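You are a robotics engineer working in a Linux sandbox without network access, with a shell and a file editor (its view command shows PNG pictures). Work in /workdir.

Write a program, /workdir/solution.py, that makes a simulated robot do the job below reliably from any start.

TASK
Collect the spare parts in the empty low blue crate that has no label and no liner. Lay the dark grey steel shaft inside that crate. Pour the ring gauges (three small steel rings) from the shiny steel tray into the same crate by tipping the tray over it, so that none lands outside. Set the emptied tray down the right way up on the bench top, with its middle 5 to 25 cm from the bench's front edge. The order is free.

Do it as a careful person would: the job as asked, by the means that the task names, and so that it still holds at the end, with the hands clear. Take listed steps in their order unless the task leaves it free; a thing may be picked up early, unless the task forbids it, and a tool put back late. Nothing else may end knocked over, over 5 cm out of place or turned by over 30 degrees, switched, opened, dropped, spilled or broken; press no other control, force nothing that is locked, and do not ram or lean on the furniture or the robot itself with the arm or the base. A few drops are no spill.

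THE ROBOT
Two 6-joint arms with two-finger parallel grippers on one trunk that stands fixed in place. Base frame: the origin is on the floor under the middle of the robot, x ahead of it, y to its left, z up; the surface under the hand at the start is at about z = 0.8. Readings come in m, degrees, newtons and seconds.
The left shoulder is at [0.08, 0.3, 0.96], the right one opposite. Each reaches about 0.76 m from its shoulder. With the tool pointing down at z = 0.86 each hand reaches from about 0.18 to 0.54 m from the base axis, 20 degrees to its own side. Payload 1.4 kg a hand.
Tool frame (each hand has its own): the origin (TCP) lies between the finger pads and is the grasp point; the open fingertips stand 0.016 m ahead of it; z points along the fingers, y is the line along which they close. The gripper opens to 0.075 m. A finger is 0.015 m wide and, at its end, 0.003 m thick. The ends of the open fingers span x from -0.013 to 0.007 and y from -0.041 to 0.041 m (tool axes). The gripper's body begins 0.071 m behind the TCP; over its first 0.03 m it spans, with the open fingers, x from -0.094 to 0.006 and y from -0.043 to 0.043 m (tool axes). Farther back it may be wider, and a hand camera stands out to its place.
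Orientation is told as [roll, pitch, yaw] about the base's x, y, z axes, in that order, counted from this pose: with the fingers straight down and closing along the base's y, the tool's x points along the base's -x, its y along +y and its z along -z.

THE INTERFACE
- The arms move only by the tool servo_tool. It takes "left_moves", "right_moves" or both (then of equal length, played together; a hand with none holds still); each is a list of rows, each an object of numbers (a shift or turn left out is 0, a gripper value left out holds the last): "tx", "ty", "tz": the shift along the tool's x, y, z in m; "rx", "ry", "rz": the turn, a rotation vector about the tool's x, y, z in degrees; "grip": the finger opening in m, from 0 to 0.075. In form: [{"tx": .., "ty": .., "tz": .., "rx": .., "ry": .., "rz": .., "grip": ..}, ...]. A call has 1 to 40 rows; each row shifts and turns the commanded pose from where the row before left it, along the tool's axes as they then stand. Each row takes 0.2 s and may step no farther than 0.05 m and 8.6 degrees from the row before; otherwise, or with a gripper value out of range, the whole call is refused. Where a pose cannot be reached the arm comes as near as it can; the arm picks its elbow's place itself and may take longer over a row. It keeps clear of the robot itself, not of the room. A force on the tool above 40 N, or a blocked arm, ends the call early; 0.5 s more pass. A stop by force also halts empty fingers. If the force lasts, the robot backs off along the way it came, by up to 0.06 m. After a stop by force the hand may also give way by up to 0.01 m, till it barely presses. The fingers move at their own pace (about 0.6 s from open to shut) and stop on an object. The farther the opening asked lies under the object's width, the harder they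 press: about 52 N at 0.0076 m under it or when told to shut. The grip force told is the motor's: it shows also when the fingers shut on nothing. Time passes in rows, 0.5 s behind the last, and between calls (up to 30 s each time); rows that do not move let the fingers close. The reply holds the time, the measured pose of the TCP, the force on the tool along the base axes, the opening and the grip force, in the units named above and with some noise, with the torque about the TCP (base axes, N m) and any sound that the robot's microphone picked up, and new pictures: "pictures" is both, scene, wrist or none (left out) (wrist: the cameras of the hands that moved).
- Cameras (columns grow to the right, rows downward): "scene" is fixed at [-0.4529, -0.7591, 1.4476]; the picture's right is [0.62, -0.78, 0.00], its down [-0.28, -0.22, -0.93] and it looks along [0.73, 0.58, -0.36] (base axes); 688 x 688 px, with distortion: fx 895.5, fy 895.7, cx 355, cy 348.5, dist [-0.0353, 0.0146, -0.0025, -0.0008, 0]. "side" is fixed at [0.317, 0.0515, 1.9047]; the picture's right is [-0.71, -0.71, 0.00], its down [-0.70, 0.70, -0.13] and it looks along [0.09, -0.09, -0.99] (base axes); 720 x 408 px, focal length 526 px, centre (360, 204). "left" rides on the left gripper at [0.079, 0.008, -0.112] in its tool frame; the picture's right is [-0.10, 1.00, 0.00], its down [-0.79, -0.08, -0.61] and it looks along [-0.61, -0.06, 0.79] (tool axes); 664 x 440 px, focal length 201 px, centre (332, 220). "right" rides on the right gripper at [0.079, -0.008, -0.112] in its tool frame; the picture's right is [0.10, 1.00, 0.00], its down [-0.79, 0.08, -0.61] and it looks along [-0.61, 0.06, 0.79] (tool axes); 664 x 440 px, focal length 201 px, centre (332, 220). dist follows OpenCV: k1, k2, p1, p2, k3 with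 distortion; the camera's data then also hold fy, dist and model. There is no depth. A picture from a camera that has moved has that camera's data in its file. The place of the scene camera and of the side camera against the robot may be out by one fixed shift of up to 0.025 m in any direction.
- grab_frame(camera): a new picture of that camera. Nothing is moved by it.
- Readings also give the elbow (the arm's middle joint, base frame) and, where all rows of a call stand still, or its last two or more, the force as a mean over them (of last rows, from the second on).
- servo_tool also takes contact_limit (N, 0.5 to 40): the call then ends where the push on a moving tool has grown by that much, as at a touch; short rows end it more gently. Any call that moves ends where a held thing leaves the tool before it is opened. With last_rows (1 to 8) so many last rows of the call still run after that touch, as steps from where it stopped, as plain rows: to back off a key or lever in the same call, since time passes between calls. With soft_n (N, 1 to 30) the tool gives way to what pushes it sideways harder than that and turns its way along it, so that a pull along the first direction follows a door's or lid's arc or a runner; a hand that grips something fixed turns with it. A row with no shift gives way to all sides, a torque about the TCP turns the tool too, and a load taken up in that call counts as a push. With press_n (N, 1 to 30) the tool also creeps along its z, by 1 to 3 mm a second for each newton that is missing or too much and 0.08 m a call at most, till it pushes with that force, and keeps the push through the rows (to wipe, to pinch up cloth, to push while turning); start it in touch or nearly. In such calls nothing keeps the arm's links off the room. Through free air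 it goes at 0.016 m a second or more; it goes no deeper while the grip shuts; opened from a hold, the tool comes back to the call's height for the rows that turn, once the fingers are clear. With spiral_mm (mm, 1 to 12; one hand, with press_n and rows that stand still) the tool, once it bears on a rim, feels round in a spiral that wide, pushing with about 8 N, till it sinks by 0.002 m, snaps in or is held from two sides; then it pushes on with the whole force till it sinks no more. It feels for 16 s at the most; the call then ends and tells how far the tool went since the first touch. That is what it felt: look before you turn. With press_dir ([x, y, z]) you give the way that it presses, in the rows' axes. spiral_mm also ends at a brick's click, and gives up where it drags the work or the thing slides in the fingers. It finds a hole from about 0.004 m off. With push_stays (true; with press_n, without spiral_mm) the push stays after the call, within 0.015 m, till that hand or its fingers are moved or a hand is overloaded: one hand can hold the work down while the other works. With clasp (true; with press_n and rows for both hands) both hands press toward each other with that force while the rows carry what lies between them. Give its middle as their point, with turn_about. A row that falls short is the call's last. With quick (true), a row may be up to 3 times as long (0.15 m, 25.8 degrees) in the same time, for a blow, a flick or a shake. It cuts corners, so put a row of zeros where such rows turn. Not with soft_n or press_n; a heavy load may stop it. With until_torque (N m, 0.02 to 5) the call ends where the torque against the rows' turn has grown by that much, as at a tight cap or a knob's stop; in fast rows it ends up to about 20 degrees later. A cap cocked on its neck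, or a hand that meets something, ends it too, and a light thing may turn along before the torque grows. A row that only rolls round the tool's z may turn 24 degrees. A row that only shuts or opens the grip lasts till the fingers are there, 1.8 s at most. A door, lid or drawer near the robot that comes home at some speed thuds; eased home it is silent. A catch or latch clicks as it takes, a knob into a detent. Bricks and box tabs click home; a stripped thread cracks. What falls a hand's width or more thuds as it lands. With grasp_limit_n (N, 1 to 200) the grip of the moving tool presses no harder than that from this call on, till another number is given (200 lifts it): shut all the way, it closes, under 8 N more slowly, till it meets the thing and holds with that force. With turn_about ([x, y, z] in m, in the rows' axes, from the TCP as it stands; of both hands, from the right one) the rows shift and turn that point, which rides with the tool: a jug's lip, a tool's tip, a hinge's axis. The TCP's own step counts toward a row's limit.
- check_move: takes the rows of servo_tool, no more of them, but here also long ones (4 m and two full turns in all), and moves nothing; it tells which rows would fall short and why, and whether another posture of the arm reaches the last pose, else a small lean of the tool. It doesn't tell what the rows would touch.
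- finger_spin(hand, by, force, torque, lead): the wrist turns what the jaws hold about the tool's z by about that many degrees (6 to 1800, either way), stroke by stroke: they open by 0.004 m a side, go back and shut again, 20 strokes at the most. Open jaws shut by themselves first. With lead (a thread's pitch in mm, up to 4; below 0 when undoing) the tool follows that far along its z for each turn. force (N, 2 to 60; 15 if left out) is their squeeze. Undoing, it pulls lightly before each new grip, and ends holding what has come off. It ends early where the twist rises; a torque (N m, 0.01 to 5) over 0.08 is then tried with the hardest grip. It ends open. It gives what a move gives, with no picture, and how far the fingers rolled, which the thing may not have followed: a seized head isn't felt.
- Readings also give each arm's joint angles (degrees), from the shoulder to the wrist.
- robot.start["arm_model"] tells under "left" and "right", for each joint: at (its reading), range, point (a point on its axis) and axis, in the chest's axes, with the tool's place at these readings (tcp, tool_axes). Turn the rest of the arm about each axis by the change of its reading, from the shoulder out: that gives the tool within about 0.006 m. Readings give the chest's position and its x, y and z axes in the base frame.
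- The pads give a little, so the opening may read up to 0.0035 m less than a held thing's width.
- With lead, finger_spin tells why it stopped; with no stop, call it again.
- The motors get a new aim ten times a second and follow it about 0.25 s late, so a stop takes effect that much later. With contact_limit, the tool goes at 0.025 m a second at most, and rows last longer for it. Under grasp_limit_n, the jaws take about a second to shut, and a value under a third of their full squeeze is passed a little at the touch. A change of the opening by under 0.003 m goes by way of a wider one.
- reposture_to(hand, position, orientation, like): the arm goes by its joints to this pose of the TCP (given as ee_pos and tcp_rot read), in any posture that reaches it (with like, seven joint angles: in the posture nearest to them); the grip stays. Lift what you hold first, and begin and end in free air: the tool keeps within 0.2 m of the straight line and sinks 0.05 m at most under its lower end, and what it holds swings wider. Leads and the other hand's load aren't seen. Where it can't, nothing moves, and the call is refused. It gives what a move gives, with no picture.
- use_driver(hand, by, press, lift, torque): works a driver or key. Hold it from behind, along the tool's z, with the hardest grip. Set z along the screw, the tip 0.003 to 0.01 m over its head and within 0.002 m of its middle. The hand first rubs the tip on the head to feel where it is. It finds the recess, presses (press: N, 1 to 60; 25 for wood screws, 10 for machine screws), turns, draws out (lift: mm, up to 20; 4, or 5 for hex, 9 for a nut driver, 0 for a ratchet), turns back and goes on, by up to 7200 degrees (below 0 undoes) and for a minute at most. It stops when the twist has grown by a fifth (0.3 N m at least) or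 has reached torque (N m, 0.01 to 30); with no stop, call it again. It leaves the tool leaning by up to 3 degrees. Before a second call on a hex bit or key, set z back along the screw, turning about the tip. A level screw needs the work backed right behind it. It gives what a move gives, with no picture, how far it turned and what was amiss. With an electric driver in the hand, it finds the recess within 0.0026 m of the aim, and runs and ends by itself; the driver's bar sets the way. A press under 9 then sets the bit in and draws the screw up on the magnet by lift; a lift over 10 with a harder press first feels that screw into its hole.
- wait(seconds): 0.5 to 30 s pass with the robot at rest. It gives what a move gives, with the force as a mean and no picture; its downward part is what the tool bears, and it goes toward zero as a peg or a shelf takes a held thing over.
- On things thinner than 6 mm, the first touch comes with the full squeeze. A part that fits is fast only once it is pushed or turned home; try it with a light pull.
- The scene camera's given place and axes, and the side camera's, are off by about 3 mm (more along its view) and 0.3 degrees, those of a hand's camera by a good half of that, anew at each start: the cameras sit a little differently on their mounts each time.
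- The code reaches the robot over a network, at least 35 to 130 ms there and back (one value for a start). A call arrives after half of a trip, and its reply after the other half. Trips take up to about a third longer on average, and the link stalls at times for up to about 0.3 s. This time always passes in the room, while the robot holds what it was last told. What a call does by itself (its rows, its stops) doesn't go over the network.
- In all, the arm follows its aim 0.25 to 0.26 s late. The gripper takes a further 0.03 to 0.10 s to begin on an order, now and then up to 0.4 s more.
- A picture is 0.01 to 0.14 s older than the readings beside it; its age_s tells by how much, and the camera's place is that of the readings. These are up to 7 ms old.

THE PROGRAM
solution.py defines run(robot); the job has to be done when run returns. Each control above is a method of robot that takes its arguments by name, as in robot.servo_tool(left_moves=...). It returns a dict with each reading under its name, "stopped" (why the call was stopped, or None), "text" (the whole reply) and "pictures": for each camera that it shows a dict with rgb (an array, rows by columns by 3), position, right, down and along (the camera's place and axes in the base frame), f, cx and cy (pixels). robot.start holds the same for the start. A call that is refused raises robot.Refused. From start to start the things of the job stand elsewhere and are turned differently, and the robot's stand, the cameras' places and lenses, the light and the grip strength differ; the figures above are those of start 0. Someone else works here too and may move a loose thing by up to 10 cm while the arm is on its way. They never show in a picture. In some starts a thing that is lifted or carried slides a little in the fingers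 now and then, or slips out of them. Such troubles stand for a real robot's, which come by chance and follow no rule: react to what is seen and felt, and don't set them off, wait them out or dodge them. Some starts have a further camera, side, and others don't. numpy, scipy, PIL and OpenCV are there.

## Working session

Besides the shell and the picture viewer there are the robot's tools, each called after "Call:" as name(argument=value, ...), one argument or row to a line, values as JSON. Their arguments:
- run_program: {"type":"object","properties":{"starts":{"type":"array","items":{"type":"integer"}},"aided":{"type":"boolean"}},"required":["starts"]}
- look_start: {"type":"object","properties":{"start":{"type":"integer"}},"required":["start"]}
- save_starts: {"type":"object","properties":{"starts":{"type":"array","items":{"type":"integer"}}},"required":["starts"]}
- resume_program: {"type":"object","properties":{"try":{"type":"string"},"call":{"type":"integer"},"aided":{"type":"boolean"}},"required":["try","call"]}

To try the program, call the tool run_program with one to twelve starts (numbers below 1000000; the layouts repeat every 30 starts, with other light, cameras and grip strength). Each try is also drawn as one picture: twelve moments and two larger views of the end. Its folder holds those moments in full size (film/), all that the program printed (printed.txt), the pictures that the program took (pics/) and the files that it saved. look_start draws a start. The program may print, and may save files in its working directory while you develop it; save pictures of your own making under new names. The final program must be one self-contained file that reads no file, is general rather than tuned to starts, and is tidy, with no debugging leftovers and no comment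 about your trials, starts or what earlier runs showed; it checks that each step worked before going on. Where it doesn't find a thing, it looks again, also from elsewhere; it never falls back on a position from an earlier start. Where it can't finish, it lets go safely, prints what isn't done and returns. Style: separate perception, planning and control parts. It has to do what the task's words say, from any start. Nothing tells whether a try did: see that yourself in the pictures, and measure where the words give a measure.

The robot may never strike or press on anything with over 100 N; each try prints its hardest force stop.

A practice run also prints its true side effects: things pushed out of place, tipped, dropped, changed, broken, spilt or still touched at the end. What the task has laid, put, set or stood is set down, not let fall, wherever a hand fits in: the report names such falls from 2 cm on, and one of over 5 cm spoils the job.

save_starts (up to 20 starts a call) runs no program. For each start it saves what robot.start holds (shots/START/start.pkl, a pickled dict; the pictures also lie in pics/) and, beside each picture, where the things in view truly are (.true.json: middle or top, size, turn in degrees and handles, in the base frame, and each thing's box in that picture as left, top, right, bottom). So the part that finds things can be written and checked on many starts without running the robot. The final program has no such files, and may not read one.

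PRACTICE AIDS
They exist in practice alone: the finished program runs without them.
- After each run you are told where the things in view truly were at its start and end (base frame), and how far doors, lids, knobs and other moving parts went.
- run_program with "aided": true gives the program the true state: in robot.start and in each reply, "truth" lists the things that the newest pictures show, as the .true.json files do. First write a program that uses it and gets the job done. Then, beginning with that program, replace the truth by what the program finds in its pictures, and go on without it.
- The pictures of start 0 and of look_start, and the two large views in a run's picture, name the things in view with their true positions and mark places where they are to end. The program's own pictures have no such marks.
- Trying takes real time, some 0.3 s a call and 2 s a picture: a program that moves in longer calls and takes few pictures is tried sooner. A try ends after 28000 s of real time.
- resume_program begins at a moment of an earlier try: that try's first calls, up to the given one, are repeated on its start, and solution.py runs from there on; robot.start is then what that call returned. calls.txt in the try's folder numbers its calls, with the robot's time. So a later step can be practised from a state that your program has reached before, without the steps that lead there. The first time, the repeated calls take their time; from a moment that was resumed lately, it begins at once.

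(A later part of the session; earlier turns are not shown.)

```bash
cd /workdir; awk '/>> take_tray/{f=1} f' runs/023_start170/trace.txt | cut -c1-220 | head -150
```

```text
# >> take_tray
# tray_grasp ([ 0.511 -0.369  0.8  ]/0.1,[ 0.481 -0.432  0.824]/-179.9)
t=71.5 r p=[ 0.442 -0.434  0.885] z=[-0.2  -0.01 -0.98] lag=[1 0 4] F=[-8.6, 1.9, -1.5] op=0.0398 q=[-16, 48, 60, 77, 93, -16]  
t=72.3 r p=[ 0.442 -0.434  0.885] z=[-0.2  -0.01 -0.98] lag=[1 0 4] F=[-4.0, 0.7, 0.9] op=0.0398 q=[-16, 48, 60, 77, 93, -16]  
# crate confirmed [ 0.8  5.2 -1.9] [ 3.  0. -1.]
# tray [ 0.511 -0.373  0.8  ]/-1.1
t=76.5 r p=[ 0.505 -0.445  0.841] z=[-0.1  -0.03 -0.99] lag=[27 -9  1] F=[-9.4, 1.7, -2.5] op=0.0398 q=[-16, 66, 36, 78, 92, -14]  
# miss empty 27
t=78.0 r p=[ 0.482 -0.437  0.823] z=[-0.2   0.   -0.98] lag=[29 -9 -4] F=[9.5, -2.6, -1.3] op=0.0399 q=[-16, 66, 40, 80, 92, -13]  
t=79.0 r p=[ 0.482 -0.436  0.823] z=[-0.2   0.   -0.98] lag=[29 -9 -4] F=[2.4, -1.1, -0.4] op=0.04 q=[-16, 66, 40, 80, 92, -13]  
t=80.4 r p=[ 0.481 -0.437  0.823] z=[-0.2   0.   -0.98] lag=[ 28 -10  -5] F=[-5.5, 1.3, -0.3] op=0.0022 q=[-16, 66, 40, 80, 92, -14]  
t=82.1 r p=[ 0.494 -0.44   0.823] z=[-0.15 -0.01 -0.99] lag=[ 11  -4 -25] F=[-13.4, 3.0, 2.8] op=0.0022 q=[-16, 67, 38, 78, 92, -14] stopped in row 5 (right hand): the force on the tool passed its limit at 40 N (the read
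# SETBACK in take_tray a move of the right hand ended badly (stopped in row 5 (right hand): the force on the tool passed its limit at 40 N (the readings are from after the stop); the commanded pose is now the measured on
# >> recover
t=83.2 l p=[0.32  0.22  1.053] z=[ 0.29  0.   -0.96] lag=[-1 -2  0] F=[-0.8, -0.9, -0.4] op=0.0 q=[19, -8, 96, 71, 97, 18]  stops so far: 1, the hardest at 40 N
# reposture
t=84.0 l p=[0.32  0.22  1.053] z=[ 0.29  0.   -0.96] lag=[0 0 0] F=[-0.1, -0.2, 1.2] op=0.0 q=[19, -8, 96, 71, 97, 18]  stops so far: 1, the hardest at 40 N
# >> recover
t=85.1 r p=[ 0.494 -0.44   0.823] z=[-0.15 -0.01 -0.99] lag=[ 11  -4 -25] F=[-11.0, 2.8, 1.1] op=0.0022 q=[-16, 67, 38, 78, 92, -14]  stops so far: 1, the hardest at 40 N
# reposture
t=85.9 r p=[ 0.493 -0.44   0.824] z=[-0.16 -0.   -0.99] lag=[28 -8 -3] F=[-4.2, -0.5, -0.6] op=0.0022 q=[-16, 67, 38, 79, 92, -14]  stops so far: 1, the hardest at 40 N
t=87.2 r p=[ 0.492 -0.44   0.823] z=[-0.15 -0.01 -0.99] lag=[10 -3  4] F=[0.5, -0.4, 0.7] op=0.0022 q=[-16, 66, 40, 77, 92, -14]  stops so far: 1, the hardest at 40 N
t=88.2 r p=[ 0.492 -0.44   0.822] z=[-0.15 -0.01 -0.99] lag=[11 -3 10] F=[11.4, -3.8, 6.9] op=0.0022 q=[-16, 66, 40, 77, 92, -14]  stops so far: 1, the hardest at 40 N
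t=90.4 r p=[ 0.492 -0.441  0.824] z=[-0.15 -0.01 -0.99] lag=[11 -4 11] F=[0.9, -0.5, -0.2] op=0.0357 q=[-16, 65, 41, 77, 92, -14]  right hand out of reach, approached as far as the arm can: row 1 (row 1: the arm can't ta
t=91.5 r p=[ 0.492 -0.441  0.824] z=[-0.15 -0.01 -0.99] lag=[11 -4 11] F=[1.1, -0.7, -0.8] op=0.0357 q=[-16, 65, 41, 77, 92, -14]  stops so far: 1, the hardest at 40 N
# reposture
t=92.3 r p=[ 0.492 -0.442  0.824] z=[-0.15 -0.01 -0.99] lag=[0 0 0] F=[-0.6, 1.2, -0.2] op=0.0357 q=[-16, 65, 41, 77, 92, -14]  stops so far: 1, the hardest at 40 N
# >> survey
t=93.1 l p=[0.318 0.211 1.05 ] z=[ 0.28  0.   -0.96] lag=[-2  1  0] F=[-1.3, 1.8, -1.1] op=0.0 q=[20, -7, 96, 71, 97, 20]  stops so far: 1, the hardest at 40 N
t=95.2 r p=[ 0.443 -0.426  0.934] z=[-0.13 -0.01 -0.99] lag=[ 8 -3 -6] F=[4.2, -1.1, -0.4] op=0.0357 q=[-16, 44, 54, 83, 92, -14]  stops so far: 1, the hardest at 40 N
t=98.0 r p=[ 0.311 -0.212  1.05 ] z=[ 0.25 -0.   -0.97] lag=[0 1 0] F=[4.7, 0.6, 3.5] op=0.0 q=[19, -7, 95, 73, 94, 20]  stops so far: 1, the hardest at 40 N
t=98.8 l p=[0.319 0.211 1.05 ] z=[ 0.28  0.   -0.96] lag=[-1  1  0] F=[-0.7, 1.2, -1.4] op=0.0 q=[20, -7, 96, 71, 97, 20]  stops so far: 1, the hardest at 40 N
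t=99.6 r p=[ 0.31  -0.212  1.05 ] z=[ 0.25 -0.   -0.97] lag=[0 1 0] F=[2.8, 1.0, 3.0] op=0.0 q=[19, -7, 95, 73, 94, 20]  stops so far: 1, the hardest at 40 N
# scene crate [ 0.517 -0.049  0.8  ]/-0.7 tray [ 0.519 -0.369  0.8  ]/-1.1 shaft [ 0.455 -0.002  0.819]/79.4 rings 0 True bias [array([1.3, 5.2, 0.6]), array([ 0.8,  5.7, -0.1])]
t=106.1 l p=[0.32  0.218 1.051] z=[ 0.28  0.   -0.96] lag=[-1 -1  1] F=[-2.1, -1.4, -0.4] op=0.0 q=[19, -7, 96, 71, 97, 19]  stops so far: 1, the hardest at 40 N
# >> take_tray
# tray_grasp ([ 0.519 -0.369  0.8  ]/-1.1,[ 0.487 -0.432  0.824]/178.9)
t=109.5 r p=[ 0.45  -0.431  0.888] z=[-0.13 -0.02 -0.99] lag=[3 1 4] F=[-10.4, 2.4, -1.6] op=0.0399 q=[-16, 46, 62, 73, 92, -15]  stops so far: 1, the hardest at 40 N
t=110.3 r p=[ 0.45  -0.431  0.888] z=[-0.13 -0.01 -0.99] lag=[2 1 4] F=[-7.2, 1.2, -1.0] op=0.0399 q=[-16, 46, 62, 73, 92, -15]  stops so far: 1, the hardest at 40 N
# crate confirmed [ 0.8  5.3 -1.4] [ 5.  1. -0.]
# tray [ 0.52  -0.374  0.8  ]/-1.0
t=114.4 r p=[ 0.485 -0.437  0.842] z=[-0.14  0.01 -0.99] lag=[-1  1  2] F=[-14.1, 4.5, -1.0] op=0.0399 q=[-16, 62, 42, 78, 91, -15]  stops so far: 1, the hardest at 40 N
t=115.6 r p=[ 0.49  -0.436  0.825] z=[-0.15  0.01 -0.99] lag=[0 1 4] F=[2.5, -2.1, 0.8] op=0.0399 q=[-16, 65, 41, 77, 91, -13]  stops so far: 1, the hardest at 40 N
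t=117.2 r p=[ 0.49  -0.439  0.824] z=[-0.15  0.   -0.99] lag=[ 0 -1  2] F=[3.6, -1.5, 1.4] op=0.0027 q=[-16, 65, 41, 77, 91, -14]  stops so far: 1, the hardest at 40 N
t=119.0 r p=[ 0.491 -0.442  0.839] z=[-0.14 -0.02 -0.99] lag=[  2  -4 -13] F=[-31.3, 7.4, -7.7] op=0.0027 q=[-16, 64, 39, 79, 92, -14]  stops so far: 1, the hardest at 40 N
# miss loaded 18
t=120.4 r p=[ 0.484 -0.436  0.87 ] z=[-0.1   0.   -0.99] lag=[  0  -3 -20] F=[9.3, -1.7, -5.0] op=0.0027 q=[-16, 57, 45, 78, 91, -13]  stops so far: 1, the hardest at 40 N
t=122.0 r p=[ 0.48  -0.436  0.919] z=[ 0.02 -0.   -1.  ] lag=[ -1  -3 -20] F=[4.3, -0.1, -4.7] op=0.0027 q=[-17, 46, 53, 75, 89, -14]  stops so far: 1, the hardest at 40 N
t=123.5 r p=[ 0.473 -0.436  0.955] z=[ 0.14  0.   -0.99] lag=[ -3  -4 -22] F=[0.0, -0.6, -5.2] op=0.0027 q=[-18, 36, 61, 70, 86, -15]  stops so far: 1, the hardest at 40 N
# >> tip_tray
t=124.3 r p=[ 0.473 -0.437  0.955] z=[ 0.14  0.   -0.99] lag=[ -3  -4 -22] F=[5.2, -0.8, -4.2] op=0.0027 q=[-18, 36, 61, 70, 86, -15]  stops so far: 1, the hardest at 40 N
# turn_in_hand 0.0
t=126.5 r p=[ 0.482 -0.386  0.974] z=[ 0.2   0.01 -0.98] lag=[ -4  -5 -20] F=[8.1, -1.8, -2.0] op=0.0027 q=[-12, 32, 65, 67, 86, -13]  stops so far: 1, the hardest at 40 N
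t=127.7 r p=[ 0.496 -0.334  0.979] z=[ 0.26  0.01 -0.97] lag=[ -3  -7 -20] F=[7.5, -1.3, -2.3] op=0.0027 q=[-5, 29, 67, 63, 87, -10]  stops so far: 1, the hardest at 40 N
t=128.8 r p=[ 0.503 -0.282  0.983] z=[ 0.3   0.02 -0.95] lag=[ -7  -7 -22] F=[-0.4, 0.5, -7.3] op=0.0027 q=[2, 28, 69, 60, 88, -6]  stops so far: 1, the hardest at 40 N
t=130.1 r p=[ 0.518 -0.23   0.999] z=[ 0.38  0.06 -0.92] lag=[ -7  -8 -17] F=[1.6, 0.3, -4.0] op=0.0027 q=[9, 28, 66, 57, 89, -4]  stops so far: 1, the hardest at 40 N
t=131.3 r p=[ 0.529 -0.181  0.997] z=[ 0.42  0.1  -0.9 ] lag=[ -8 -12 -19] F=[-6.3, -2.2, -8.8] op=0.0027 q=[14, 31, 64, 55, 90, -2]  stops so far: 1, the hardest at 40 N
t=132.6 r p=[ 0.54  -0.125  1.003] z=[ 0.46  0.16 -0.87] lag=[ -9 -11 -23] F=[5.3, 1.5, -1.8] op=0.0027 q=[20, 34, 58, 54, 90, -1]  stops so far: 1, the hardest at 40 N
t=133.8 r p=[ 0.553 -0.077  1.007] z=[ 0.5   0.21 -0.84] lag=[ -8 -13 -29] F=[-13.0, -5.9, -10.6] op=0.0027 q=[24, 39, 51, 52, 90, 0]  stops so far: 1, the hardest at 40 N
t=135.1 r p=[ 0.566 -0.023  1.005] z=[ 0.52  0.28 -0.81] lag=[ -5 -13 -33] F=[0.6, 0.7, -5.1] op=0.0027 q=[28, 48, 37, 54, 89, 1]  stops so far: 1, the hardest at 40 N
t=135.9 r p=[ 0.566 -0.023  1.005] z=[ 0.52  0.28 -0.81] lag=[ -6 -12 -33] F=[-6.0, -3.6, -9.2] op=0.0027 q=[28, 48, 37, 54, 89, 1]  stops so far: 1, the hardest at 40 N
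# turn_in_hand 0.0
t=136.8 l p=[0.321 0.218 1.05 ] z=[ 0.28  0.   -0.96] lag=[-1 -1  0] F=[-0.9, -0.5, 1.0] op=0.0 q=[19, -7, 96, 71, 97, 19]  stops so far: 1, the hardest at 40 N
# crate [ 0.517 -0.047  0.8  ]/-0.4
t=139.2 r p=[0.611 0.003 1.007] z=[ 0.66  0.37 -0.66] lag=[ -8 -12 -53] F=[-8.6, -4.8, -9.7] op=0.0027 q=[28, 47, 45, 33, 89, 1]  stops so far: 1, the hardest at 40 N
# miss loaded 16
t=141.1 r p=[0.637 0.013 0.984] z=[ 0.73  0.39 -0.56] lag=[ -14  -19 -102] F=[0.9, 1.3, -2.4] op=0.0027 q=[28, 48, 54, 17, 89, -1] stopped in row 4 (right hand): the arm was blocked; the commanded pose is now the measure
# SETBACK in tip_tray a move of the right hand ended badly (stopped in row 4 (right hand): the arm was blocked; the commanded pose is now the measured one)
# >> recover
t=142.2 l p=[0.321 0.218 1.051] z=[ 0.28  0.   -0.96] lag=[-1 -1  0] F=[0.7, -0.9, -0.4] op=0.0 q=[19, -7, 96, 71, 97, 19]  stops so far: 2, the hardest at 40 N
# reposture
t=143.0 l p=[0.321 0.218 1.051] z=[ 0.28  0.   -0.96] lag=[0 0 0] F=[0.1, -0.1, 0.1] op=0.0 q=[19, -7, 96, 71, 97, 19]  stops so far: 2, the hardest at 40 N
# >> recover
t=144.1 r p=[0.637 0.012 0.984] z=[ 0.73  0.39 -0.56] lag=[ -14  -19 -102] F=[1.4, 0.3, -2.0] op=0.0027 q=[28, 48, 54, 17, 89, -1]  stops so far: 2, the hardest at 40 N
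# reposture
t=144.9 r p=[0.635 0.014 0.983] z=[ 0.73  0.4  -0.56] lag=[ -8 -10 -57] F=[13.7, 7.2, -1.1] op=0.0027 q=[28, 48, 54, 17, 89, -1]  stops so far: 2, the hardest at 40 N
t=146.1 r p=[0.617 0.006 1.014] z=[ 0.69  0.38 -0.62] lag=[ -6 -10 -62] F=[0.0, 0.8, -8.1] op=0.0027 q=[28, 46, 48, 29, 89, 1]  stops so far: 2, the hardest at 40 N
t=147.7 r p=[ 0.567 -0.022  1.026] z=[ 0.56  0.3  -0.77] lag=[ -8 -11 -36] F=[8.8, 4.7, -0.2] op=0.0028 q=[28, 45, 40, 51, 89, 2]  stops so far: 2, the hardest at 40 N
# miss loaded 18
t=148.9 r p=[ 0.558 -0.071  1.009] z=[ 0.5   0.23 -0.83] lag=[ -7  -7 -36] F=[12.2, 5.4, 0.6] op=0.0027 q=[24, 41, 47, 53, 89, 1]  stops so far: 2, the hardest at 40 N
t=150.0 r p=[ 0.545 -0.128  1.005] z=[ 0.47  0.16 -0.87] lag=[ -6  -8 -33] F=[15.0, 5.3, 1.1] op=0.0027 q=[19, 35, 57, 53, 90, 0]  stops so far: 2, the hardest at 40 N
t=151.2 r p=[ 0.534 -0.175  0.999] z=[ 0.44  0.1  -0.89] lag=[ -5  -4 -30] F=[13.0, 3.8, -0.7] op=0.0027 q=[15, 31, 64, 53, 90, -2]  stops so far: 2, the hardest at 40 N
t=152.4 r p=[ 0.521 -0.232  0.996] z=[ 0.4   0.05 -0.92] lag=[ -4  -6 -24] F=[10.3, 2.1, -0.7] op=0.0027 q=[8, 28, 67, 56, 90, -4]  stops so far: 2, the hardest at 40 N
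t=153.7 r p=[ 0.51  -0.282  0.989] z=[ 0.34  0.03 -0.94] lag=[ -3  -6 -19] F=[5.4, 0.4, -3.1] op=0.0027 q=[2, 28, 68, 59, 88, -6]  stops so far: 2, the hardest at 40 N
t=154.9 r p=[ 0.495 -0.333  0.983] z=[ 0.28  0.   -0.96] lag=[ -5  -5 -13] F=[-8.5, 1.7, -9.6] op=0.0027 q=[-4, 28, 69, 62, 88, -9]  stops so far: 2, the hardest at 40 N
t=156.1 r p=[ 0.488 -0.386  0.973] z=[ 0.21 -0.   -0.98] lag=[ -3  -6 -11] F=[-0.1, 1.2, -5.4] op=0.0027 q=[-11, 32, 64, 67, 87, -12]  stops so far: 2, the hardest at 40 N
t=157.2 r p=[ 0.476 -0.437  0.958] z=[ 0.17 -0.   -0.99] lag=[ -5  -6 -10] F=[-6.8, 3.0, -6.3] op=0.0027 q=[-18, 35, 62, 68, 86, -15]  stops so far: 2, the hardest at 40 N
t=158.4 r p=[ 0.488 -0.439  0.919] z=[ 0.05  0.01 -1.  ] lag=[  0  -8 -10] F=[-11.2, 3.1, -7.2] op=0.0027 q=[-17, 47, 52, 73, 88, -15]  stops so far: 2, the hardest at 40 N
t=159.6 r p=[ 0.49  -0.436  0.876] z=[-0.06 -0.   -1.  ] lag=[  3  -6 -11] F=[-14.8, 4.9, -5.8] op=0.0027 q=[-16, 55, 47, 76, 90, -14]  stops so far: 2, the hardest at 40 N
t=160.6 r p=[ 0.5   -0.438  0.852] z=[-0.09 -0.01 -1.  ] lag=[ 14  -8 -14] F=[-5.2, 0.8, -7.0] op=0.0027 q=[-16, 63, 38, 79, 91, -13]  stops so far: 2, the hardest at 40 N
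t=162.6 r p=[ 0.493 -0.44   0.828] z=[-0.14 -0.   -0.99] lag=[ 2 -1  7] F=[4.8, -1.9, 4.7] op=0.0027 q=[-16, 65, 40, 77, 92, -14]  stops so far: 2, the hardest at 40 N
t=163.6 r p=[ 0.492 -0.44   0.827] z=[-0.14 -0.   -0.99] lag=[ 2 -1 13] F=[4.2, -1.0, 5.8] op=0.0027 q=[-16, 65, 41, 76, 92, -14]  stops so far: 2, the hardest at 40 N
t=165.0 r p=[ 0.491 -0.442  0.822] z=[-0.14 -0.01 -0.99] lag=[ 1 -3  8] F=[4.8, -1.3, 3.4] op=0.0356 q=[-16, 65, 42, 75, 92, -14]  stops so far: 2, the hardest at 40 N
# >> survey
t=165.8 l p=[0.319 0.211 1.05 ] z=[ 0.28 -0.   -0.96] lag=[-1  1  0] F=[0.3, 0.0, 0.2] op=0.0 q=[21, -7, 96, 71, 97, 20]  stops so far: 2, the hardest at 40 N
t=167.8 r p=[ 0.436 -0.424  0.936] z=[-0.14 -0.01 -0.99] lag=[ 2 -1 -4] F=[4.6, -1.3, 0.9] op=0.0356 q=[-16, 43, 56, 83, 92, -14]  stops so far: 2, the hardest at 40 N
t=170.6 r p=[ 0.318 -0.209  1.05 ] z=[ 0.27  0.   -0.96] lag=[ 1  1 -2] F=[3.3, 0.4, 3.3] op=0.0001 q=[19, -6, 94, 72, 94, 19]  stops so far: 2, the hardest at 40 N
t=171.4 l p=[0.319 0.21  1.05 ] z=[ 0.28 -0.   -0.96] lag=[-1  0  0] F=[-1.0, 0.3, -1.8] op=0.0 q=[21, -7, 96, 71, 97, 20]  stops so far: 2, the hardest at 40 N
t=172.2 r p=[ 0.318 -0.209  1.05 ] z=[ 0.27  0.   -0.96] lag=[ 1  1 -2] F=[3.1, 1.1, 2.1] op=0.0001 q=[19, -6, 94, 72, 94, 19]  stops so far: 2, the hardest at 40 N
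# scene crate [ 0.515 -0.049  0.8  ]/-0.9 tray [ 0.511 -0.37   0.8  ]/-1.7 shaft [ 0.454 -0.002  0.819]/79.2 rings 0 True bias [array([1.4, 5.2, 0.8]), array([0.8, 5.7, 0. ])]
t=178.2 l p=[0.321 0.22  1.051] z=[ 0.28  0.   -0.96] lag=[ 0 -1  1] F=[0.9, -1.9, 1.9] op=0.0 q=[19, -7, 96, 71, 97, 18]  stops so far: 2, the hardest at 40 N
# >> take_tray
# tray_grasp ([ 0.511 -0.37   0.8  ]/-1.7,[ 0.48  -0.433  0.824]/178.3)
t=181.5 r p=[ 0.44  -0.432  0.889] z=[-0.13 -0.01 -0.99] lag=[2 1 2] F=[-10.4, 3.8, -1.4] op=0.0399 q=[-17, 44, 65, 72, 92, -15]  stops so far: 2, the hardest at 40 N
t=182.3 r p=[ 0.44  -0.432  0.889] z=[-0.13 -0.01 -0.99] lag=[2 0 2] F=[-5.4, 1.3, -0.1] op=0.0399 q=[-17, 44, 65, 72, 92, -15]  stops so far: 2, the hardest at 40 N
# crate confirmed [ 0.9  5.3 -1.2] [ 7.  1. -0.]
# tray [ 0.514 -0.374  0.8  ]/-2.4
t=187.8 r p=[ 0.478 -0.439  0.841] z=[-0.15  0.01 -0.99] lag=[-1 -2  0] F=[-11.6, 3.4, -1.6] op=0.0399 q=[-17, 61, 45, 77, 91, -14]  stops so far: 2, the hardest at 40 N
t=189.0 r p=[ 0.481 -0.436  0.824] z=[-0.15  0.01 -0.99] lag=[-2 -2  1] F=[0.7, -1.0, 0.1] op=0.0399 q=[-16, 62, 46, 74, 91, -13]  stops so far: 2, the hardest at 40 N
t=190.4 r p=[ 0.481 -0.437  0.824] z=[-0.15  0.01 -0.99] lag=[-2 -3  1] F=[-4.3, 1.3, 0.9] op=0.0027 q=[-16, 62, 47, 74, 91, -13]  stops so far: 2, the hardest at 40 N
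t=192.1 r p=[ 0.486 -0.439  0.845] z=[-0.13 -0.01 -0.99] lag=[  2  -6 -10] F=[-3.7, 0.8, -5.4] op=0.0027 q=[-16, 62, 43, 77, 92, -13]  stops so far: 2, the hardest at 40 N
t=193.4 r p=[ 0.478 -0.437  0.867] z=[-0.1  -0.01 -1.  ] lag=[  1  -7 -20] F=[16.0, -4.4, -3.8] op=0.0027 q=[-17, 56, 49, 76, 91, -12]  stops so far: 2, the hardest at 40 N
t=195.0 r p=[ 0.474 -0.428  0.934] z=[ 0.05  0.02 -1.  ] lag=[ 1  0 -5] F=[4.5, -1.8, -0.2] op=0.0001 q=[-17, 43, 55, 74, 87, -14]  stops so far: 2, the hardest at 40 N
# SETBACK in take_tray the right hand has lost what it held
# >> recover
t=196.1 l p=[0.321 0.22  1.051] z=[ 0.28  0.   -0.96] lag=[0 0 1] F=[0.7, -0.5, 1.5] op=0.0 q=[19, -7, 96, 71, 97, 18]  stops so far: 2, the hardest at 40 N
# reposture
t=196.9 l p=[0.321 0.22  1.051] z=[ 0.28  0.   -0.96] lag=[0 0 0] F=[0.3, -0.1, 0.2] op=0.0 q=[19, -7, 96, 71, 97, 18] stopped (right hand): the held thing left the tool; the commanded pose is now the measured one stops 
# reposture
t=197.6 l p=[0.321 0.22  1.051] z=[ 0.28  0.   -0.96] lag=[0 0 0] F=[-0.5, -0.4, -0.5] op=0.0 q=[19, -7, 96, 71, 97, 18]  stops so far: 2, the hardest at 40 N
# >> recover
t=198.7 r p=[ 0.474 -0.427  0.933] z=[ 0.05  0.02 -1.  ] lag=[ 1  1 -5] F=[-0.8, 0.1, 0.1] op=0.0001 q=[-17, 43, 55, 74, 87, -14]  stops so far: 2, the hardest at 40 N
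# reposture
t=199.5 r p=[ 0.474 -0.427  0.933] z=[ 0.05  0.02 -1.  ] lag=[0 0 0] F=[0.6, -0.4, 0.0] op=0.0001 q=[-17, 43, 55, 74, 87, -14]  stops so far: 2, the hardest at 40 N
# >> survey
t=200.5 l p=[0.319 0.211 1.051] z=[ 0.28 -0.   -0.96] lag=[-1  1  1] F=[1.7, -1.3, 2.5] op=0.0 q=[21, -7, 96, 71, 97, 20]  stops so far: 2, the hardest at 40 N
t=203.4 r p=[ 0.321 -0.206  1.05 ] z=[ 0.28  0.   -0.96] lag=[1 4 0] F=[3.2, 0.8, 3.4] op=0.0001 q=[19, -5, 93, 72, 94, 19]  stops so far: 2, the hardest at 40 N
t=204.2 l p=[0.319 0.21  1.05 ] z=[ 0.28 -0.   -0.96] lag=[-1  0  1] F=[-0.3, -0.1, 0.8] op=0.0 q=[21, -7, 96, 71, 97, 20]  stops so far: 2, the hardest at 40 N
t=205.0 r p=[ 0.321 -0.206  1.05 ] z=[ 0.27  0.   -0.96] lag=[1 4 0] F=[2.0, 0.4, 2.6] op=0.0001 q=[19, -5, 93, 72, 94, 19]  stops so far: 2, the hardest at 40 N
# scene crate [ 0.514 -0.049  0.8  ]/-1.2 tray [ 0.544 -0.4    0.8  ]/-5.6 shaft [ 0.453 -0.001  0.819]/78.8 rings 0 False bias [array([1.4, 5.3, 1.1]), array([0.8, 5.5, 0.4])]
t=211.0 l p=[0.32  0.218 1.051] z=[ 0.27  0.   -0.96] lag=[-1 -2  1] F=[0.8, -1.4, 1.5] op=0.0 q=[19, -7, 96, 71, 97, 19]  stops so far: 2, the hardest at 40 N
# >> take_tray
# tray_grasp ([ 0.544 -0.4    0.8  ]/-5.6,[ 0.508 -0.46   0.822]/174.4)
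t=214.4 r p=[ 0.467 -0.461  0.887] z=[ 0.01 -0.01 -1.  ] lag=[2 0 3] F=[-9.0, 3.3, -1.4] op=0.0399 q=[-20, 46, 62, 66, 90, -14]  stops so far: 2, the hardest at 40 N
t=215.2 r p=[ 0.467 -0.461  0.887] z=[ 0.01 -0.02 -1.  ] lag=[ 2 -1  3] F=[-5.8, 2.9, -1.8] op=0.0399 q=[-20, 46, 62, 66, 90, -14]  stops so far: 2, the hardest at 40 N
# crate confirmed [ 1.2  5.4 -0.8] [10.  1.  0.]
# tray None
# SETBACK in take_tray the tray has gone
# >> recover
t=221.5 l p=[0.32  0.219 1.051] z=[ 0.27  0.   -0.96] lag=[-1 -1  1] F=[0.3, -1.7, 1.7] op=0.0 q=[19, -7, 96, 71, 97, 19]  stops so far: 2, the hardest at 40 N
# reposture
t=222.3 l p=[0.32  0.219 1.051] z=[ 0.27  0.   -0.96] lag=[0 0 0] F=[0.2, -0.5, -0.4] op=0.0 q=[19, -7, 96, 71, 97, 19]  stops so far: 2, the hardest at 40 N
# >> recover
t=223.4 r p=[ 0.466 -0.459  0.885] z=[ 0.01 -0.02 -1.  ] lag=[ 2 -1  3] F=[-5.0, 2.4, -1.2] op=0.0399 q=[-20, 46, 62, 66, 90, -14]  stops so far: 2, the hardest at 40 N
# reposture
t=224.2 r p=[ 0.466 -0.459  0.885] z=[ 0.02 -0.02 -1.  ] lag=[ 1 -1  1] F=[0.4, 0.1, -0.8] op=0.0399 q=[-20, 46, 61, 66, 90, -14]  stops so far: 2, the hardest at 40 N
# >> survey
t=225.0 l p=[0.318 0.211 1.051] z=[ 0.27  0.   -0.96] lag=[-2  1  1] F=[0.9, 0.0, 2.1] op=0.0 q=[21, -7, 96, 71, 97, 21]  stops so far: 2, the hardest at 40 N
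t=226.5 r p=[ 0.468 -0.458  0.945] z=[ 0.02 -0.03 -1.  ] lag=[2 1 5] F=[-11.6, 5.0, -4.5] op=0.0399 q=[-20, 47, 46, 80, 90, -14]  stops so far: 2, the hardest at 40 N
t=229.9 r p=[ 0.321 -0.21   1.046] z=[ 0.27  0.   -0.96] lag=[2 2 2] F=[-1.5, -2.0, -2.6] op=0.0 q=[18, -5, 93, 71, 94, 18]  stops so far: 2, the hardest at 40 N
```

View /workdir/runs/023_start170/film.png

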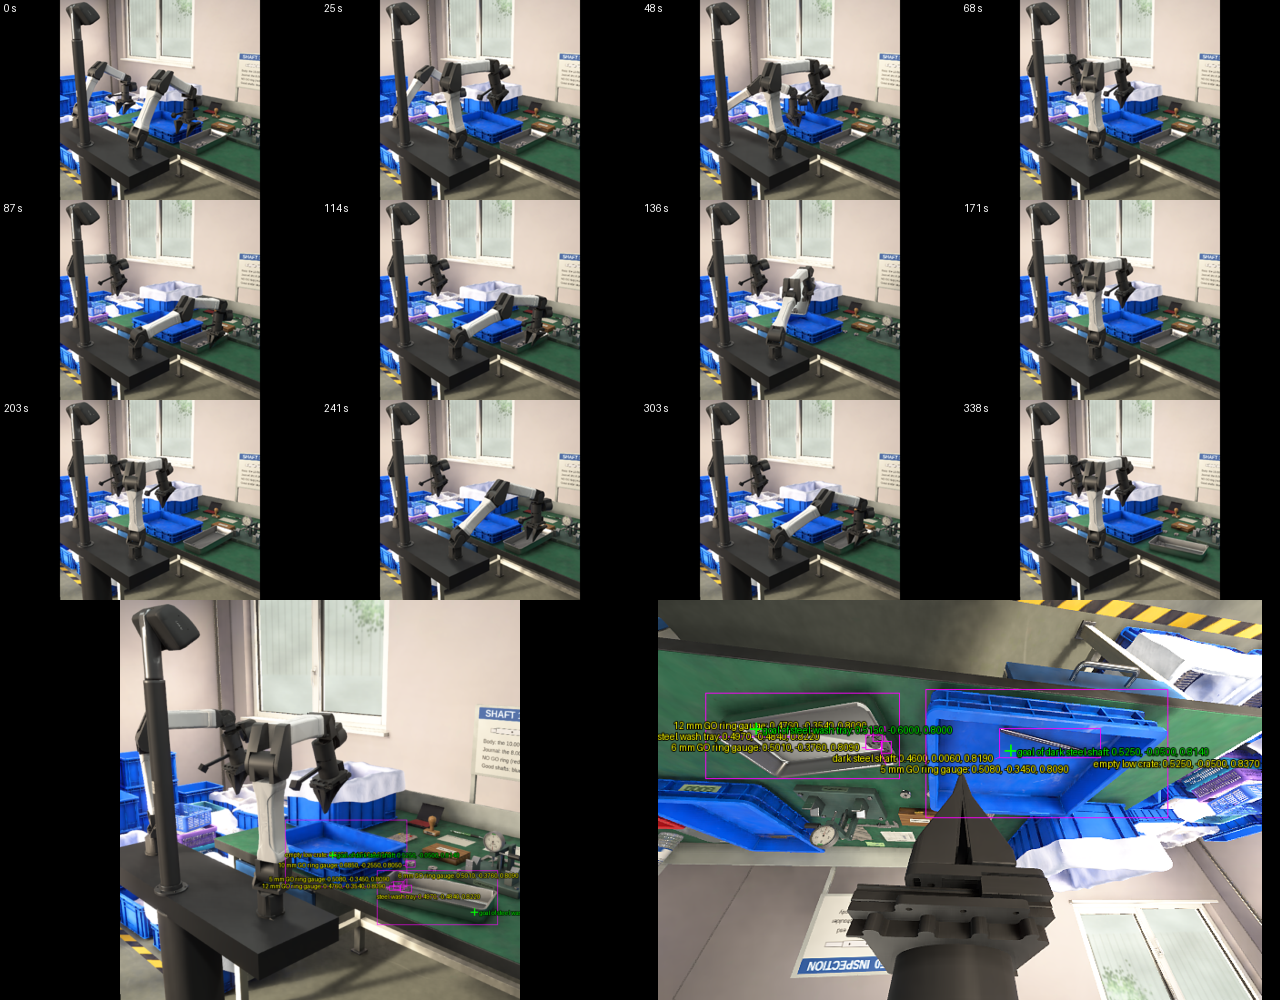

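```bash
cd /workdir; for s in 177 180; do echo == $s; awk '/>> take_tray/{f=1} f' runs/023_start$s/trace.txt | grep -v ' l p=' | grep -v 'reposture\|>> recover' | cut -c1-170 | head -62; done
```

```text
== 177
# >> take_tray
# tray_grasp ([ 0.469 -0.312  0.8  ]/0.1,[ 0.439 -0.375  0.824]/-179.9)
t=69.5 r p=[ 0.402 -0.377  0.885] z=[-0.16 -0.01 -0.99] lag=[0 2 2] F=[-8.0, 1.7, -0.8] op=0.0399 q=[-11, 37, 79, 72, 91, -14]  
t=70.2 r p=[ 0.402 -0.377  0.885] z=[-0.16 -0.01 -0.99] lag=[0 1 2] F=[-5.4, 1.6, -1.3] op=0.0399 q=[-11, 37, 79, 72, 91, -14]  
# crate confirmed [0.8 1.2 2.8] [ 1.  4. -6.]
# tray [ 0.467 -0.317  0.8  ]/0.2
t=74.8 r p=[ 0.436 -0.381  0.843] z=[-0.18 -0.   -0.98] lag=[-2  1  2] F=[-7.4, 1.3, -0.5] op=0.0399 q=[-11, 49, 70, 70, 91, -14]  
t=76.0 r p=[ 0.441 -0.382  0.827] z=[-0.17  0.   -0.99] lag=[2 0 5] F=[-0.2, 0.7, 1.6] op=0.0399 q=[-11, 51, 70, 68, 91, -14]  
t=76.7 r p=[ 0.441 -0.381  0.826] z=[-0.16  0.   -0.99] lag=[ 6 -1  7] F=[4.9, -0.4, 4.1] op=0.0402 q=[-11, 50, 71, 66, 91, -14]  
t=77.5 r p=[ 0.441 -0.381  0.826] z=[-0.16 -0.   -0.99] lag=[ 9 -2  8] F=[8.0, -1.1, 3.6] op=0.0402 q=[-11, 50, 71, 66, 91, -14]  
t=78.2 r p=[ 0.44  -0.38   0.826] z=[-0.16 -0.   -0.99] lag=[11 -2 10] F=[-0.1, -0.8, 3.8] op=0.0401 q=[-11, 50, 71, 66, 91, -13]  
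t=79.6 r p=[ 0.438 -0.38   0.826] z=[-0.17  0.   -0.99] lag=[10 -2 10] F=[-1.9, 1.1, 5.1] op=0.0029 q=[-11, 50, 72, 66, 91, -13]  
t=81.4 r p=[ 0.434 -0.379  0.833] z=[-0.2  -0.   -0.98] lag=[  6  -1 -13] F=[-11.6, 1.6, -3.9] op=0.0029 q=[-10, 50, 70, 70, 91, -13]  
# miss loaded 23
t=82.8 r p=[ 0.428 -0.378  0.885] z=[-0.14  0.01 -0.99] lag=[ 0  1 -4] F=[12.0, -1.2, -0.1] op=0.0 q=[-11, 42, 71, 74, 90, -14]  
# SETBACK in take_tray the right hand has lost what it held
t=86.4 r p=[ 0.428 -0.378  0.885] z=[-0.14  0.   -0.99] lag=[ 0  1 -5] F=[0.4, 0.2, -0.3] op=0.0 q=[-11, 42, 71, 74, 90, -14]  
t=87.2 r p=[ 0.428 -0.377  0.885] z=[-0.14  0.01 -0.99] lag=[0 1 0] F=[0.8, -0.1, 0.2] op=0.0 q=[-11, 42, 71, 74, 90, -14]  
# >> survey
t=89.4 r p=[ 0.418 -0.375  0.933] z=[-0.16  0.01 -0.99] lag=[ 0  1 -7] F=[-5.1, 0.6, -3.2] op=0.0 q=[-11, 40, 65, 83, 90, -14]  
t=91.8 r p=[ 0.319 -0.212  1.056] z=[ 0.29  0.01 -0.96] lag=[ 1 -1  1] F=[3.5, 0.3, 2.8] op=0.0 q=[18, -4, 91, 75, 94, 14]  
t=93.3 r p=[ 0.319 -0.212  1.056] z=[ 0.29  0.01 -0.96] lag=[ 1 -1  1] F=[2.7, 0.0, 2.5] op=0.0 q=[18, -4, 92, 75, 94, 14]  
# scene crate [0.473 0.002 0.8  ]/-0.3 tray [ 0.458 -0.315  0.8  ]/0.0 shaft [0.415 0.029 0.819]/-89.9 rings 0 True bias [array([ 0.9,  0. , -1. ]), array([1.4, 1.7, 3.6]
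# >> take_tray
# tray_grasp ([ 0.458 -0.315  0.8  ]/0.0,[ 0.428 -0.378  0.825]/-180.0)
t=102.4 r p=[ 0.388 -0.377  0.887] z=[-0.23 -0.01 -0.97] lag=[ 1 -1  2] F=[-8.6, 1.1, -0.8] op=0.0401 q=[-11, 37, 80, 74, 92, -14]  
t=103.2 r p=[ 0.388 -0.378  0.887] z=[-0.23 -0.01 -0.97] lag=[ 1 -2  3] F=[-3.9, 1.3, 0.8] op=0.0401 q=[-11, 37, 80, 74, 92, -14]  
# crate confirmed [1.  1.1 3. ] [ 2.  3. -7.]
# tray [ 0.459 -0.318  0.8  ]/0.3
t=107.6 r p=[ 0.427 -0.383  0.844] z=[-0.24 -0.   -0.97] lag=[ 0 -2  2] F=[-7.3, 2.1, 1.2] op=0.0401 q=[-11, 51, 67, 74, 92, -14]  
t=108.8 r p=[ 0.428 -0.381  0.827] z=[-0.26  0.01 -0.97] lag=[-1 -1  4] F=[-9.1, 1.3, 0.8] op=0.0401 q=[-11, 54, 67, 73, 92, -14]  
t=110.1 r p=[ 0.428 -0.381  0.827] z=[-0.26  0.   -0.97] lag=[-1 -2  4] F=[-3.2, 0.4, 0.8] op=0.003 q=[-11, 54, 67, 73, 92, -14]  
t=111.9 r p=[ 0.433 -0.383  0.835] z=[-0.24 -0.01 -0.97] lag=[  3  -3 -18] F=[-4.5, -1.1, -5.9] op=0.003 q=[-11, 54, 65, 74, 92, -14]  
# miss loaded 22
t=113.4 r p=[ 0.425 -0.381  0.892] z=[-0.17 -0.   -0.99] lag=[ 3 -3 -3] F=[8.6, -1.2, 0.6] op=0.0 q=[-11, 44, 68, 76, 91, -14]  
# SETBACK in take_tray the right hand has lost what it held
t=117.0 r p=[ 0.425 -0.381  0.891] z=[-0.17 -0.   -0.99] lag=[ 3 -2 -4] F=[1.0, -0.4, 0.9] op=0.0 q=[-11, 44, 68, 76, 91, -14]  
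t=117.7 r p=[ 0.425 -0.381  0.891] z=[-0.17 -0.   -0.99] lag=[0 0 0] F=[-1.6, 0.6, 0.0] op=0.0 q=[-11, 44, 68, 76, 91, -14]  
# >> survey
t=120.0 r p=[ 0.405 -0.377  0.933] z=[-0.18  0.   -0.98] lag=[ 0  0 -7] F=[4.2, -0.4, -0.9] op=0.0 q=[-11, 38, 68, 83, 91, -14]  
t=122.4 r p=[ 0.318 -0.212  1.055] z=[ 0.28  0.01 -0.96] lag=[ 1 -1  0] F=[3.8, 0.3, 3.5] op=0.0 q=[18, -3, 91, 75, 94, 14]  
t=123.9 r p=[ 0.318 -0.212  1.055] z=[ 0.28  0.01 -0.96] lag=[ 1 -1  0] F=[3.2, 0.2, 1.9] op=0.0 q=[18, -3, 91, 75, 94, 14]  
# scene crate [0.472 0.001 0.8  ]/-0.6 tray [ 0.457 -0.327  0.8  ]/-1.2 shaft [0.414 0.027 0.819]/-90.2 rings 0 True bias [array([ 0.8,  0.1, -0.8]), array([1.5, 1.8, 3.8
# >> take_tray
# tray_grasp ([ 0.457 -0.327  0.8  ]/-1.2,[ 0.426 -0.39   0.825]/178.8)
t=133.3 r p=[ 0.385 -0.385  0.887] z=[-0.23 -0.01 -0.97] lag=[-1  3  2] F=[-7.3, 1.3, 0.0] op=0.0397 q=[-12, 37, 81, 73, 92, -15]  
t=134.1 r p=[ 0.385 -0.385  0.887] z=[-0.23 -0.01 -0.97] lag=[-1  2  2] F=[-4.4, 1.6, -0.8] op=0.0397 q=[-12, 37, 81, 73, 92, -15]  
# crate confirmed [1.1 1.1 3.3] [ 3.  3. -6.]
# tray [ 0.459 -0.33   0.8  ]/-1.1
t=138.7 r p=[ 0.429 -0.395  0.845] z=[-0.23  0.   -0.97] lag=[0 0 3] F=[-11.4, 2.3, 0.2] op=0.0397 q=[-12, 52, 65, 75, 92, -15]  
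t=139.8 r p=[ 0.431 -0.394  0.828] z=[-0.24  0.   -0.97] lag=[ 3 -1  6] F=[0.2, 0.0, 2.0] op=0.0397 q=[-12, 54, 65, 73, 92, -14]  
t=140.6 r p=[ 0.43  -0.394  0.827] z=[-0.24  0.   -0.97] lag=[ 5 -2  8] F=[7.5, -1.3, 3.4] op=0.0397 q=[-12, 54, 66, 73, 92, -14]  
t=141.3 r p=[ 0.429 -0.394  0.827] z=[-0.23  0.   -0.97] lag=[ 6 -3 11] F=[6.7, -1.3, 5.5] op=0.0397 q=[-12, 53, 67, 72, 92, -14]  
t=142.7 r p=[ 0.428 -0.392  0.827] z=[-0.24  0.01 -0.97] lag=[ 5 -1 10] F=[5.9, 0.3, 5.4] op=0.0029 q=[-12, 53, 67, 72, 91, -14]  
t=144.3 r p=[ 0.427 -0.393  0.833] z=[-0.25 -0.   -0.97] lag=[  5  -4 -13] F=[-5.1, 2.4, -5.4] op=0.0029 q=[-12, 53, 66, 74, 92, -14]  
# miss loaded 24
t=145.7 r p=[ 0.424 -0.392  0.872] z=[-0.2  -0.01 -0.98] lag=[  4  -4 -18] F=[8.7, -1.6, -4.8] op=0.0029 q=[-12, 47, 67, 76, 92, -14]  
t=147.1 r p=[ 0.42  -0.393  0.921] z=[-0.08  0.   -1.  ] lag=[  3  -5 -16] F=[10.2, -2.2, -3.1] op=0.0029 q=[-13, 37, 71, 75, 90, -16]  
t=148.4 r p=[ 0.412 -0.392  0.96 ] z=[ 0.04  0.   -1.  ] lag=[  1  -5 -14] F=[5.9, -0.9, -3.5] op=0.0029 q=[-14, 28, 75, 74, 88, -16]  
# >> tip_tray
t=149.2 r p=[ 0.412 -0.392  0.96 ] z=[ 0.04  0.   -1.  ] lag=[  1  -5 -14] F=[5.1, -0.4, -3.9] op=0.0029 q=[-14, 28, 75, 74, 88, -16]  
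# turn_in_hand 1.0
== 180
# >> take_tray
# tray_grasp ([ 0.466 -0.268  0.8  ]/-0.3,[ 0.436 -0.331  0.824]/179.7)
t=65.7 r p=[ 0.395 -0.327  0.884] z=[-0.13 -0.   -0.99] lag=[-1  1  1] F=[-8.3, 1.8, -0.9] op=0.0399 q=[-4, 33, 85, 69, 90, -4]  
t=66.5 r p=[ 0.395 -0.327  0.884] z=[-0.13 -0.   -0.99] lag=[0 1 1] F=[-3.9, 1.6, -0.5] op=0.0399 q=[-4, 33, 85, 69, 90, -4]  
# crate confirmed [0.7 0.3 0.1] [ 1.  2. -1.]
# tray [ 0.467 -0.269  0.8  ]/-0.3
t=70.9 r p=[ 0.435 -0.332  0.844] z=[-0.14  0.01 -0.99] lag=[-1  1  2] F=[-11.1, 2.1, 0.2] op=0.0399 q=[-5, 46, 73, 69, 90, -5]  
t=72.1 r p=[ 0.44  -0.333  0.826] z=[-0.13  0.01 -0.99] lag=[3 1 5] F=[4.3, 0.8, 0.7] op=0.0399 q=[-5, 48, 74, 66, 90, -5]  
t=73.0 r p=[ 0.436 -0.333  0.822] z=[-0.14  0.   -0.99] lag=[2 1 3] F=[3.1, -1.3, 0.6] op=0.0399 q=[-5, 48, 75, 65, 90, -5]  
t=74.4 r p=[ 0.436 -0.333  0.822] z=[-0.14  0.   -0.99] lag=[2 1 3] F=[-0.6, 0.3, 1.2] op=0.0026 q=[-5, 48, 75, 65, 90, -4]  
t=76.3 r p=[ 0.433 -0.335  0.834] z=[-0.17 -0.02 -0.99] lag=[ -2  -2 -19] F=[1.3, 0.0, -6.7] op=0.0026 q=[-5, 48, 73, 68, 91, -4]  
# miss loaded 22
t=77.8 r p=[ 0.435 -0.331  0.892] z=[-0.06  0.01 -1.  ] lag=[ 1 -1 -3] F=[2.8, 0.1, 0.0] op=0.0 q=[-5, 39, 74, 71, 89, -5]  
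# SETBACK in take_tray the right hand has lost what it held
t=81.6 r p=[ 0.436 -0.33   0.892] z=[-0.06  0.01 -1.  ] lag=[ 1 -1 -4] F=[0.5, 0.4, 0.3] op=0.0 q=[-5, 39, 74, 71, 89, -4]  
t=82.5 r p=[ 0.436 -0.33   0.892] z=[-0.06  0.01 -1.  ] lag=[0 0 0] F=[-1.1, 0.1, 0.0] op=0.0 q=[-5, 39, 74, 71, 89, -4]  
# >> survey
t=85.3 r p=[ 0.435 -0.33   0.935] z=[-0.07  0.01 -1.  ] lag=[ 0  0 -5] F=[-3.9, 0.9, -1.3] op=0.0 q=[-5, 39, 64, 81, 89, -4]  
t=87.7 r p=[ 0.322 -0.209  1.053] z=[ 0.29  0.01 -0.96] lag=[3 1 0] F=[4.4, -0.1, 2.9] op=0.0 q=[18, -2, 90, 76, 94, 18]  
t=89.6 r p=[ 0.322 -0.209  1.053] z=[ 0.29  0.01 -0.96] lag=[ 3  1 -1] F=[2.8, -0.9, 1.8] op=0.0 q=[18, -2, 90, 76, 94, 18]  
# scene crate [0.473 0.051 0.8  ]/-0.6 tray [ 0.466 -0.273  0.8  ]/0.9 shaft [0.413 0.059 0.819]/-91.0 rings 0 True bias [array([ 1.2,  0.5, -1. ]), array([0.9, 0.7, 0.9]
# >> take_tray
# tray_grasp ([ 0.466 -0.273  0.8  ]/0.9,[ 0.437 -0.337  0.823]/-179.1)
t=98.8 r p=[ 0.393 -0.337  0.888] z=[-0.11 -0.02 -0.99] lag=[-1  1  3] F=[-8.2, 2.2, -1.1] op=0.04 q=[-5, 31, 87, 67, 91, -7]  
t=99.6 r p=[ 0.393 -0.337  0.888] z=[-0.11 -0.01 -0.99] lag=[-1  1  3] F=[-4.5, 2.7, -0.3] op=0.04 q=[-5, 31, 87, 67, 90, -7]  
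# crate confirmed [0.8 0.3 0.3] [ 2.  2. -1.]
# tray [ 0.468 -0.273  0.8  ]/1.8
t=103.9 r p=[ 0.44  -0.339  0.843] z=[-0.11 -0.01 -0.99] lag=[-1 -1  3] F=[-6.7, 0.7, 0.5] op=0.04 q=[-5, 46, 74, 66, 90, -7]  
t=105.2 r p=[ 0.443 -0.338  0.826] z=[-0.1 -0.  -1. ] lag=[ 3 -2  6] F=[-0.5, 0.1, 1.1] op=0.04 q=[-5, 47, 75, 63, 90, -7]  
t=106.0 r p=[ 0.443 -0.338  0.825] z=[-0.09 -0.   -1.  ] lag=[ 6 -2  8] F=[5.9, -0.1, 5.1] op=0.04 q=[-5, 47, 76, 62, 90, -7]  
t=106.8 r p=[ 0.443 -0.337  0.825] z=[-0.09 -0.   -1.  ] lag=[ 9 -3 10] F=[6.0, -0.4, 5.3] op=0.04 q=[-5, 47, 76, 62, 90, -7]  
t=107.6 r p=[ 0.442 -0.337  0.825] z=[-0.09 -0.   -1.  ] lag=[11 -3 12] F=[0.1, 0.7, 4.2] op=0.04 q=[-5, 47, 76, 62, 90, -7]  
t=109.2 r p=[ 0.441 -0.335  0.825] z=[-0.1   0.   -0.99] lag=[10 -1 12] F=[-0.9, 0.4, 4.4] op=0.0028 q=[-5, 47, 76, 63, 90, -7]  
t=110.9 r p=[ 0.431 -0.338  0.832] z=[-0.15 -0.02 -0.99] lag=[  1  -3 -11] F=[-6.1, 1.2, -5.7] op=0.0028 q=[-5, 47, 75, 66, 91, -7]  
# miss loaded 25
t=112.3 r p=[ 0.437 -0.338  0.869] z=[-0.06 -0.01 -1.  ] lag=[  1  -4 -18] F=[9.3, 0.6, -5.3] op=0.0028 q=[-5, 41, 76, 67, 90, -7]  
t=114.0 r p=[ 0.431 -0.338  0.92 ] z=[ 0.06 -0.   -1.  ] lag=[  0  -5 -16] F=[10.4, 0.1, -4.5] op=0.0028 q=[-6, 30, 79, 67, 89, -8]  
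t=115.4 r p=[ 0.425 -0.333  0.962] z=[ 0.19  0.03 -0.98] lag=[ -2  -1 -11] F=[2.5, 1.1, -1.9] op=0.0005 q=[-6, 20, 84, 65, 86, -8]  
# SETBACK in take_tray the right hand has lost what it held
t=119.3 r p=[ 0.424 -0.333  0.966] z=[ 0.2   0.03 -0.98] lag=[-2  0 -7] F=[0.1, -0.6, -0.3] op=0.0 q=[-6, 20, 84, 65, 86, -8]  
t=120.1 r p=[ 0.424 -0.333  0.966] z=[ 0.2   0.03 -0.98] lag=[0 0 0] F=[0.7, 0.3, -0.3] op=0.0 q=[-6, 20, 84, 65, 86, -8]  
# >> survey
t=124.1 r p=[ 0.321 -0.21   1.045] z=[ 0.26  0.   -0.97] lag=[ 1  0 -5] F=[0.2, -0.6, -2.0] op=0.0 q=[18, -1, 90, 76, 94, 17]  
t=125.8 r p=[ 0.321 -0.21   1.045] z=[ 0.26  0.   -0.97] lag=[ 1  0 -5] F=[0.6, 0.0, -2.5] op=0.0 q=[18, -1, 90, 76, 94, 17]  
# scene crate [0.473 0.051 0.8  ]/-0.7 tray [ 0.449 -0.319  0.8  ]/-3.7 shaft [0.413 0.06  0.819]/-91.3 rings 0 False bias [array([ 1.1,  0.5, -0.9]), array([1. , 0.6, 1.
# >> take_tray
# tray_grasp ([ 0.449 -0.319  0.8  ]/-3.7,[ 0.415 -0.38   0.825]/176.3)
t=135.0 r p=[ 0.376 -0.377  0.891] z=[-0.25 -0.   -0.97] lag=[-1  1  0] F=[-8.2, 2.6, -1.7] op=0.0401 q=[-12, 37, 79, 77, 92, -9]  
t=135.8 r p=[ 0.376 -0.377  0.891] z=[-0.25 -0.   -0.97] lag=[-1  1  0] F=[-5.0, 1.0, -0.6] op=0.0401 q=[-12, 37, 79, 77, 92, -9]  
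# crate confirmed [0.9 0.1 0.4] [ 3.  2. -1.]
# tray None
# SETBACK in take_tray the tray has gone
t=143.8 r p=[ 0.376 -0.376  0.892] z=[-0.24 -0.   -0.97] lag=[-1  0  0] F=[-4.0, 0.4, -0.5] op=0.0401 q=[-12, 37, 79, 77, 92, -9]  
t=144.6 r p=[ 0.376 -0.376  0.892] z=[-0.24 -0.   -0.97] lag=[0 0 1] F=[0.1, 0.1, 0.1] op=0.0401 q=[-12, 37, 79, 77, 92, -9]  
# >> survey
t=147.4 r p=[ 0.356 -0.372  0.934] z=[-0.26 -0.   -0.97] lag=[-1  0 -6] F=[4.5, -1.0, -0.8] op=0.0401 q=[-12, 32, 79, 84, 92, -8]  
t=149.8 r p=[ 0.317 -0.211  1.051] z=[ 0.27  0.   -0.96] lag=[-1  0 -5] F=[-1.1, -2.0, -3.2] op=0.0 q=[18, -2, 90, 77, 94, 17]  
t=151.5 r p=[ 0.317 -0.211  1.051] z=[ 0.27  0.   -0.96] lag=[-1  0 -5] F=[-0.5, -0.7, -2.6] op=0.0 q=[18, -2, 90, 77, 94, 17]  
# scene crate [0.472 0.051 0.8  ]/-0.9 tray [ 0.475 -0.321  0.8  ]/-4.0 shaft [0.413 0.059 0.819]/-91.4 rings 0 True bias [array([ 1.1,  0.5, -0.7]), array([0.9, 0.6, 1.2
# >> take_tray
# tray_grasp ([ 0.475 -0.321  0.8  ]/-4.0,[ 0.441 -0.382  0.824]/176.0)
t=161.4 r p=[ 0.404 -0.379  0.89 ] z=[-0.12 -0.01 -0.99] lag=[0 1 2] F=[-8.0, 2.6, -0.7] op=0.04 q=[-12, 36, 79, 71, 91, -9]  
```

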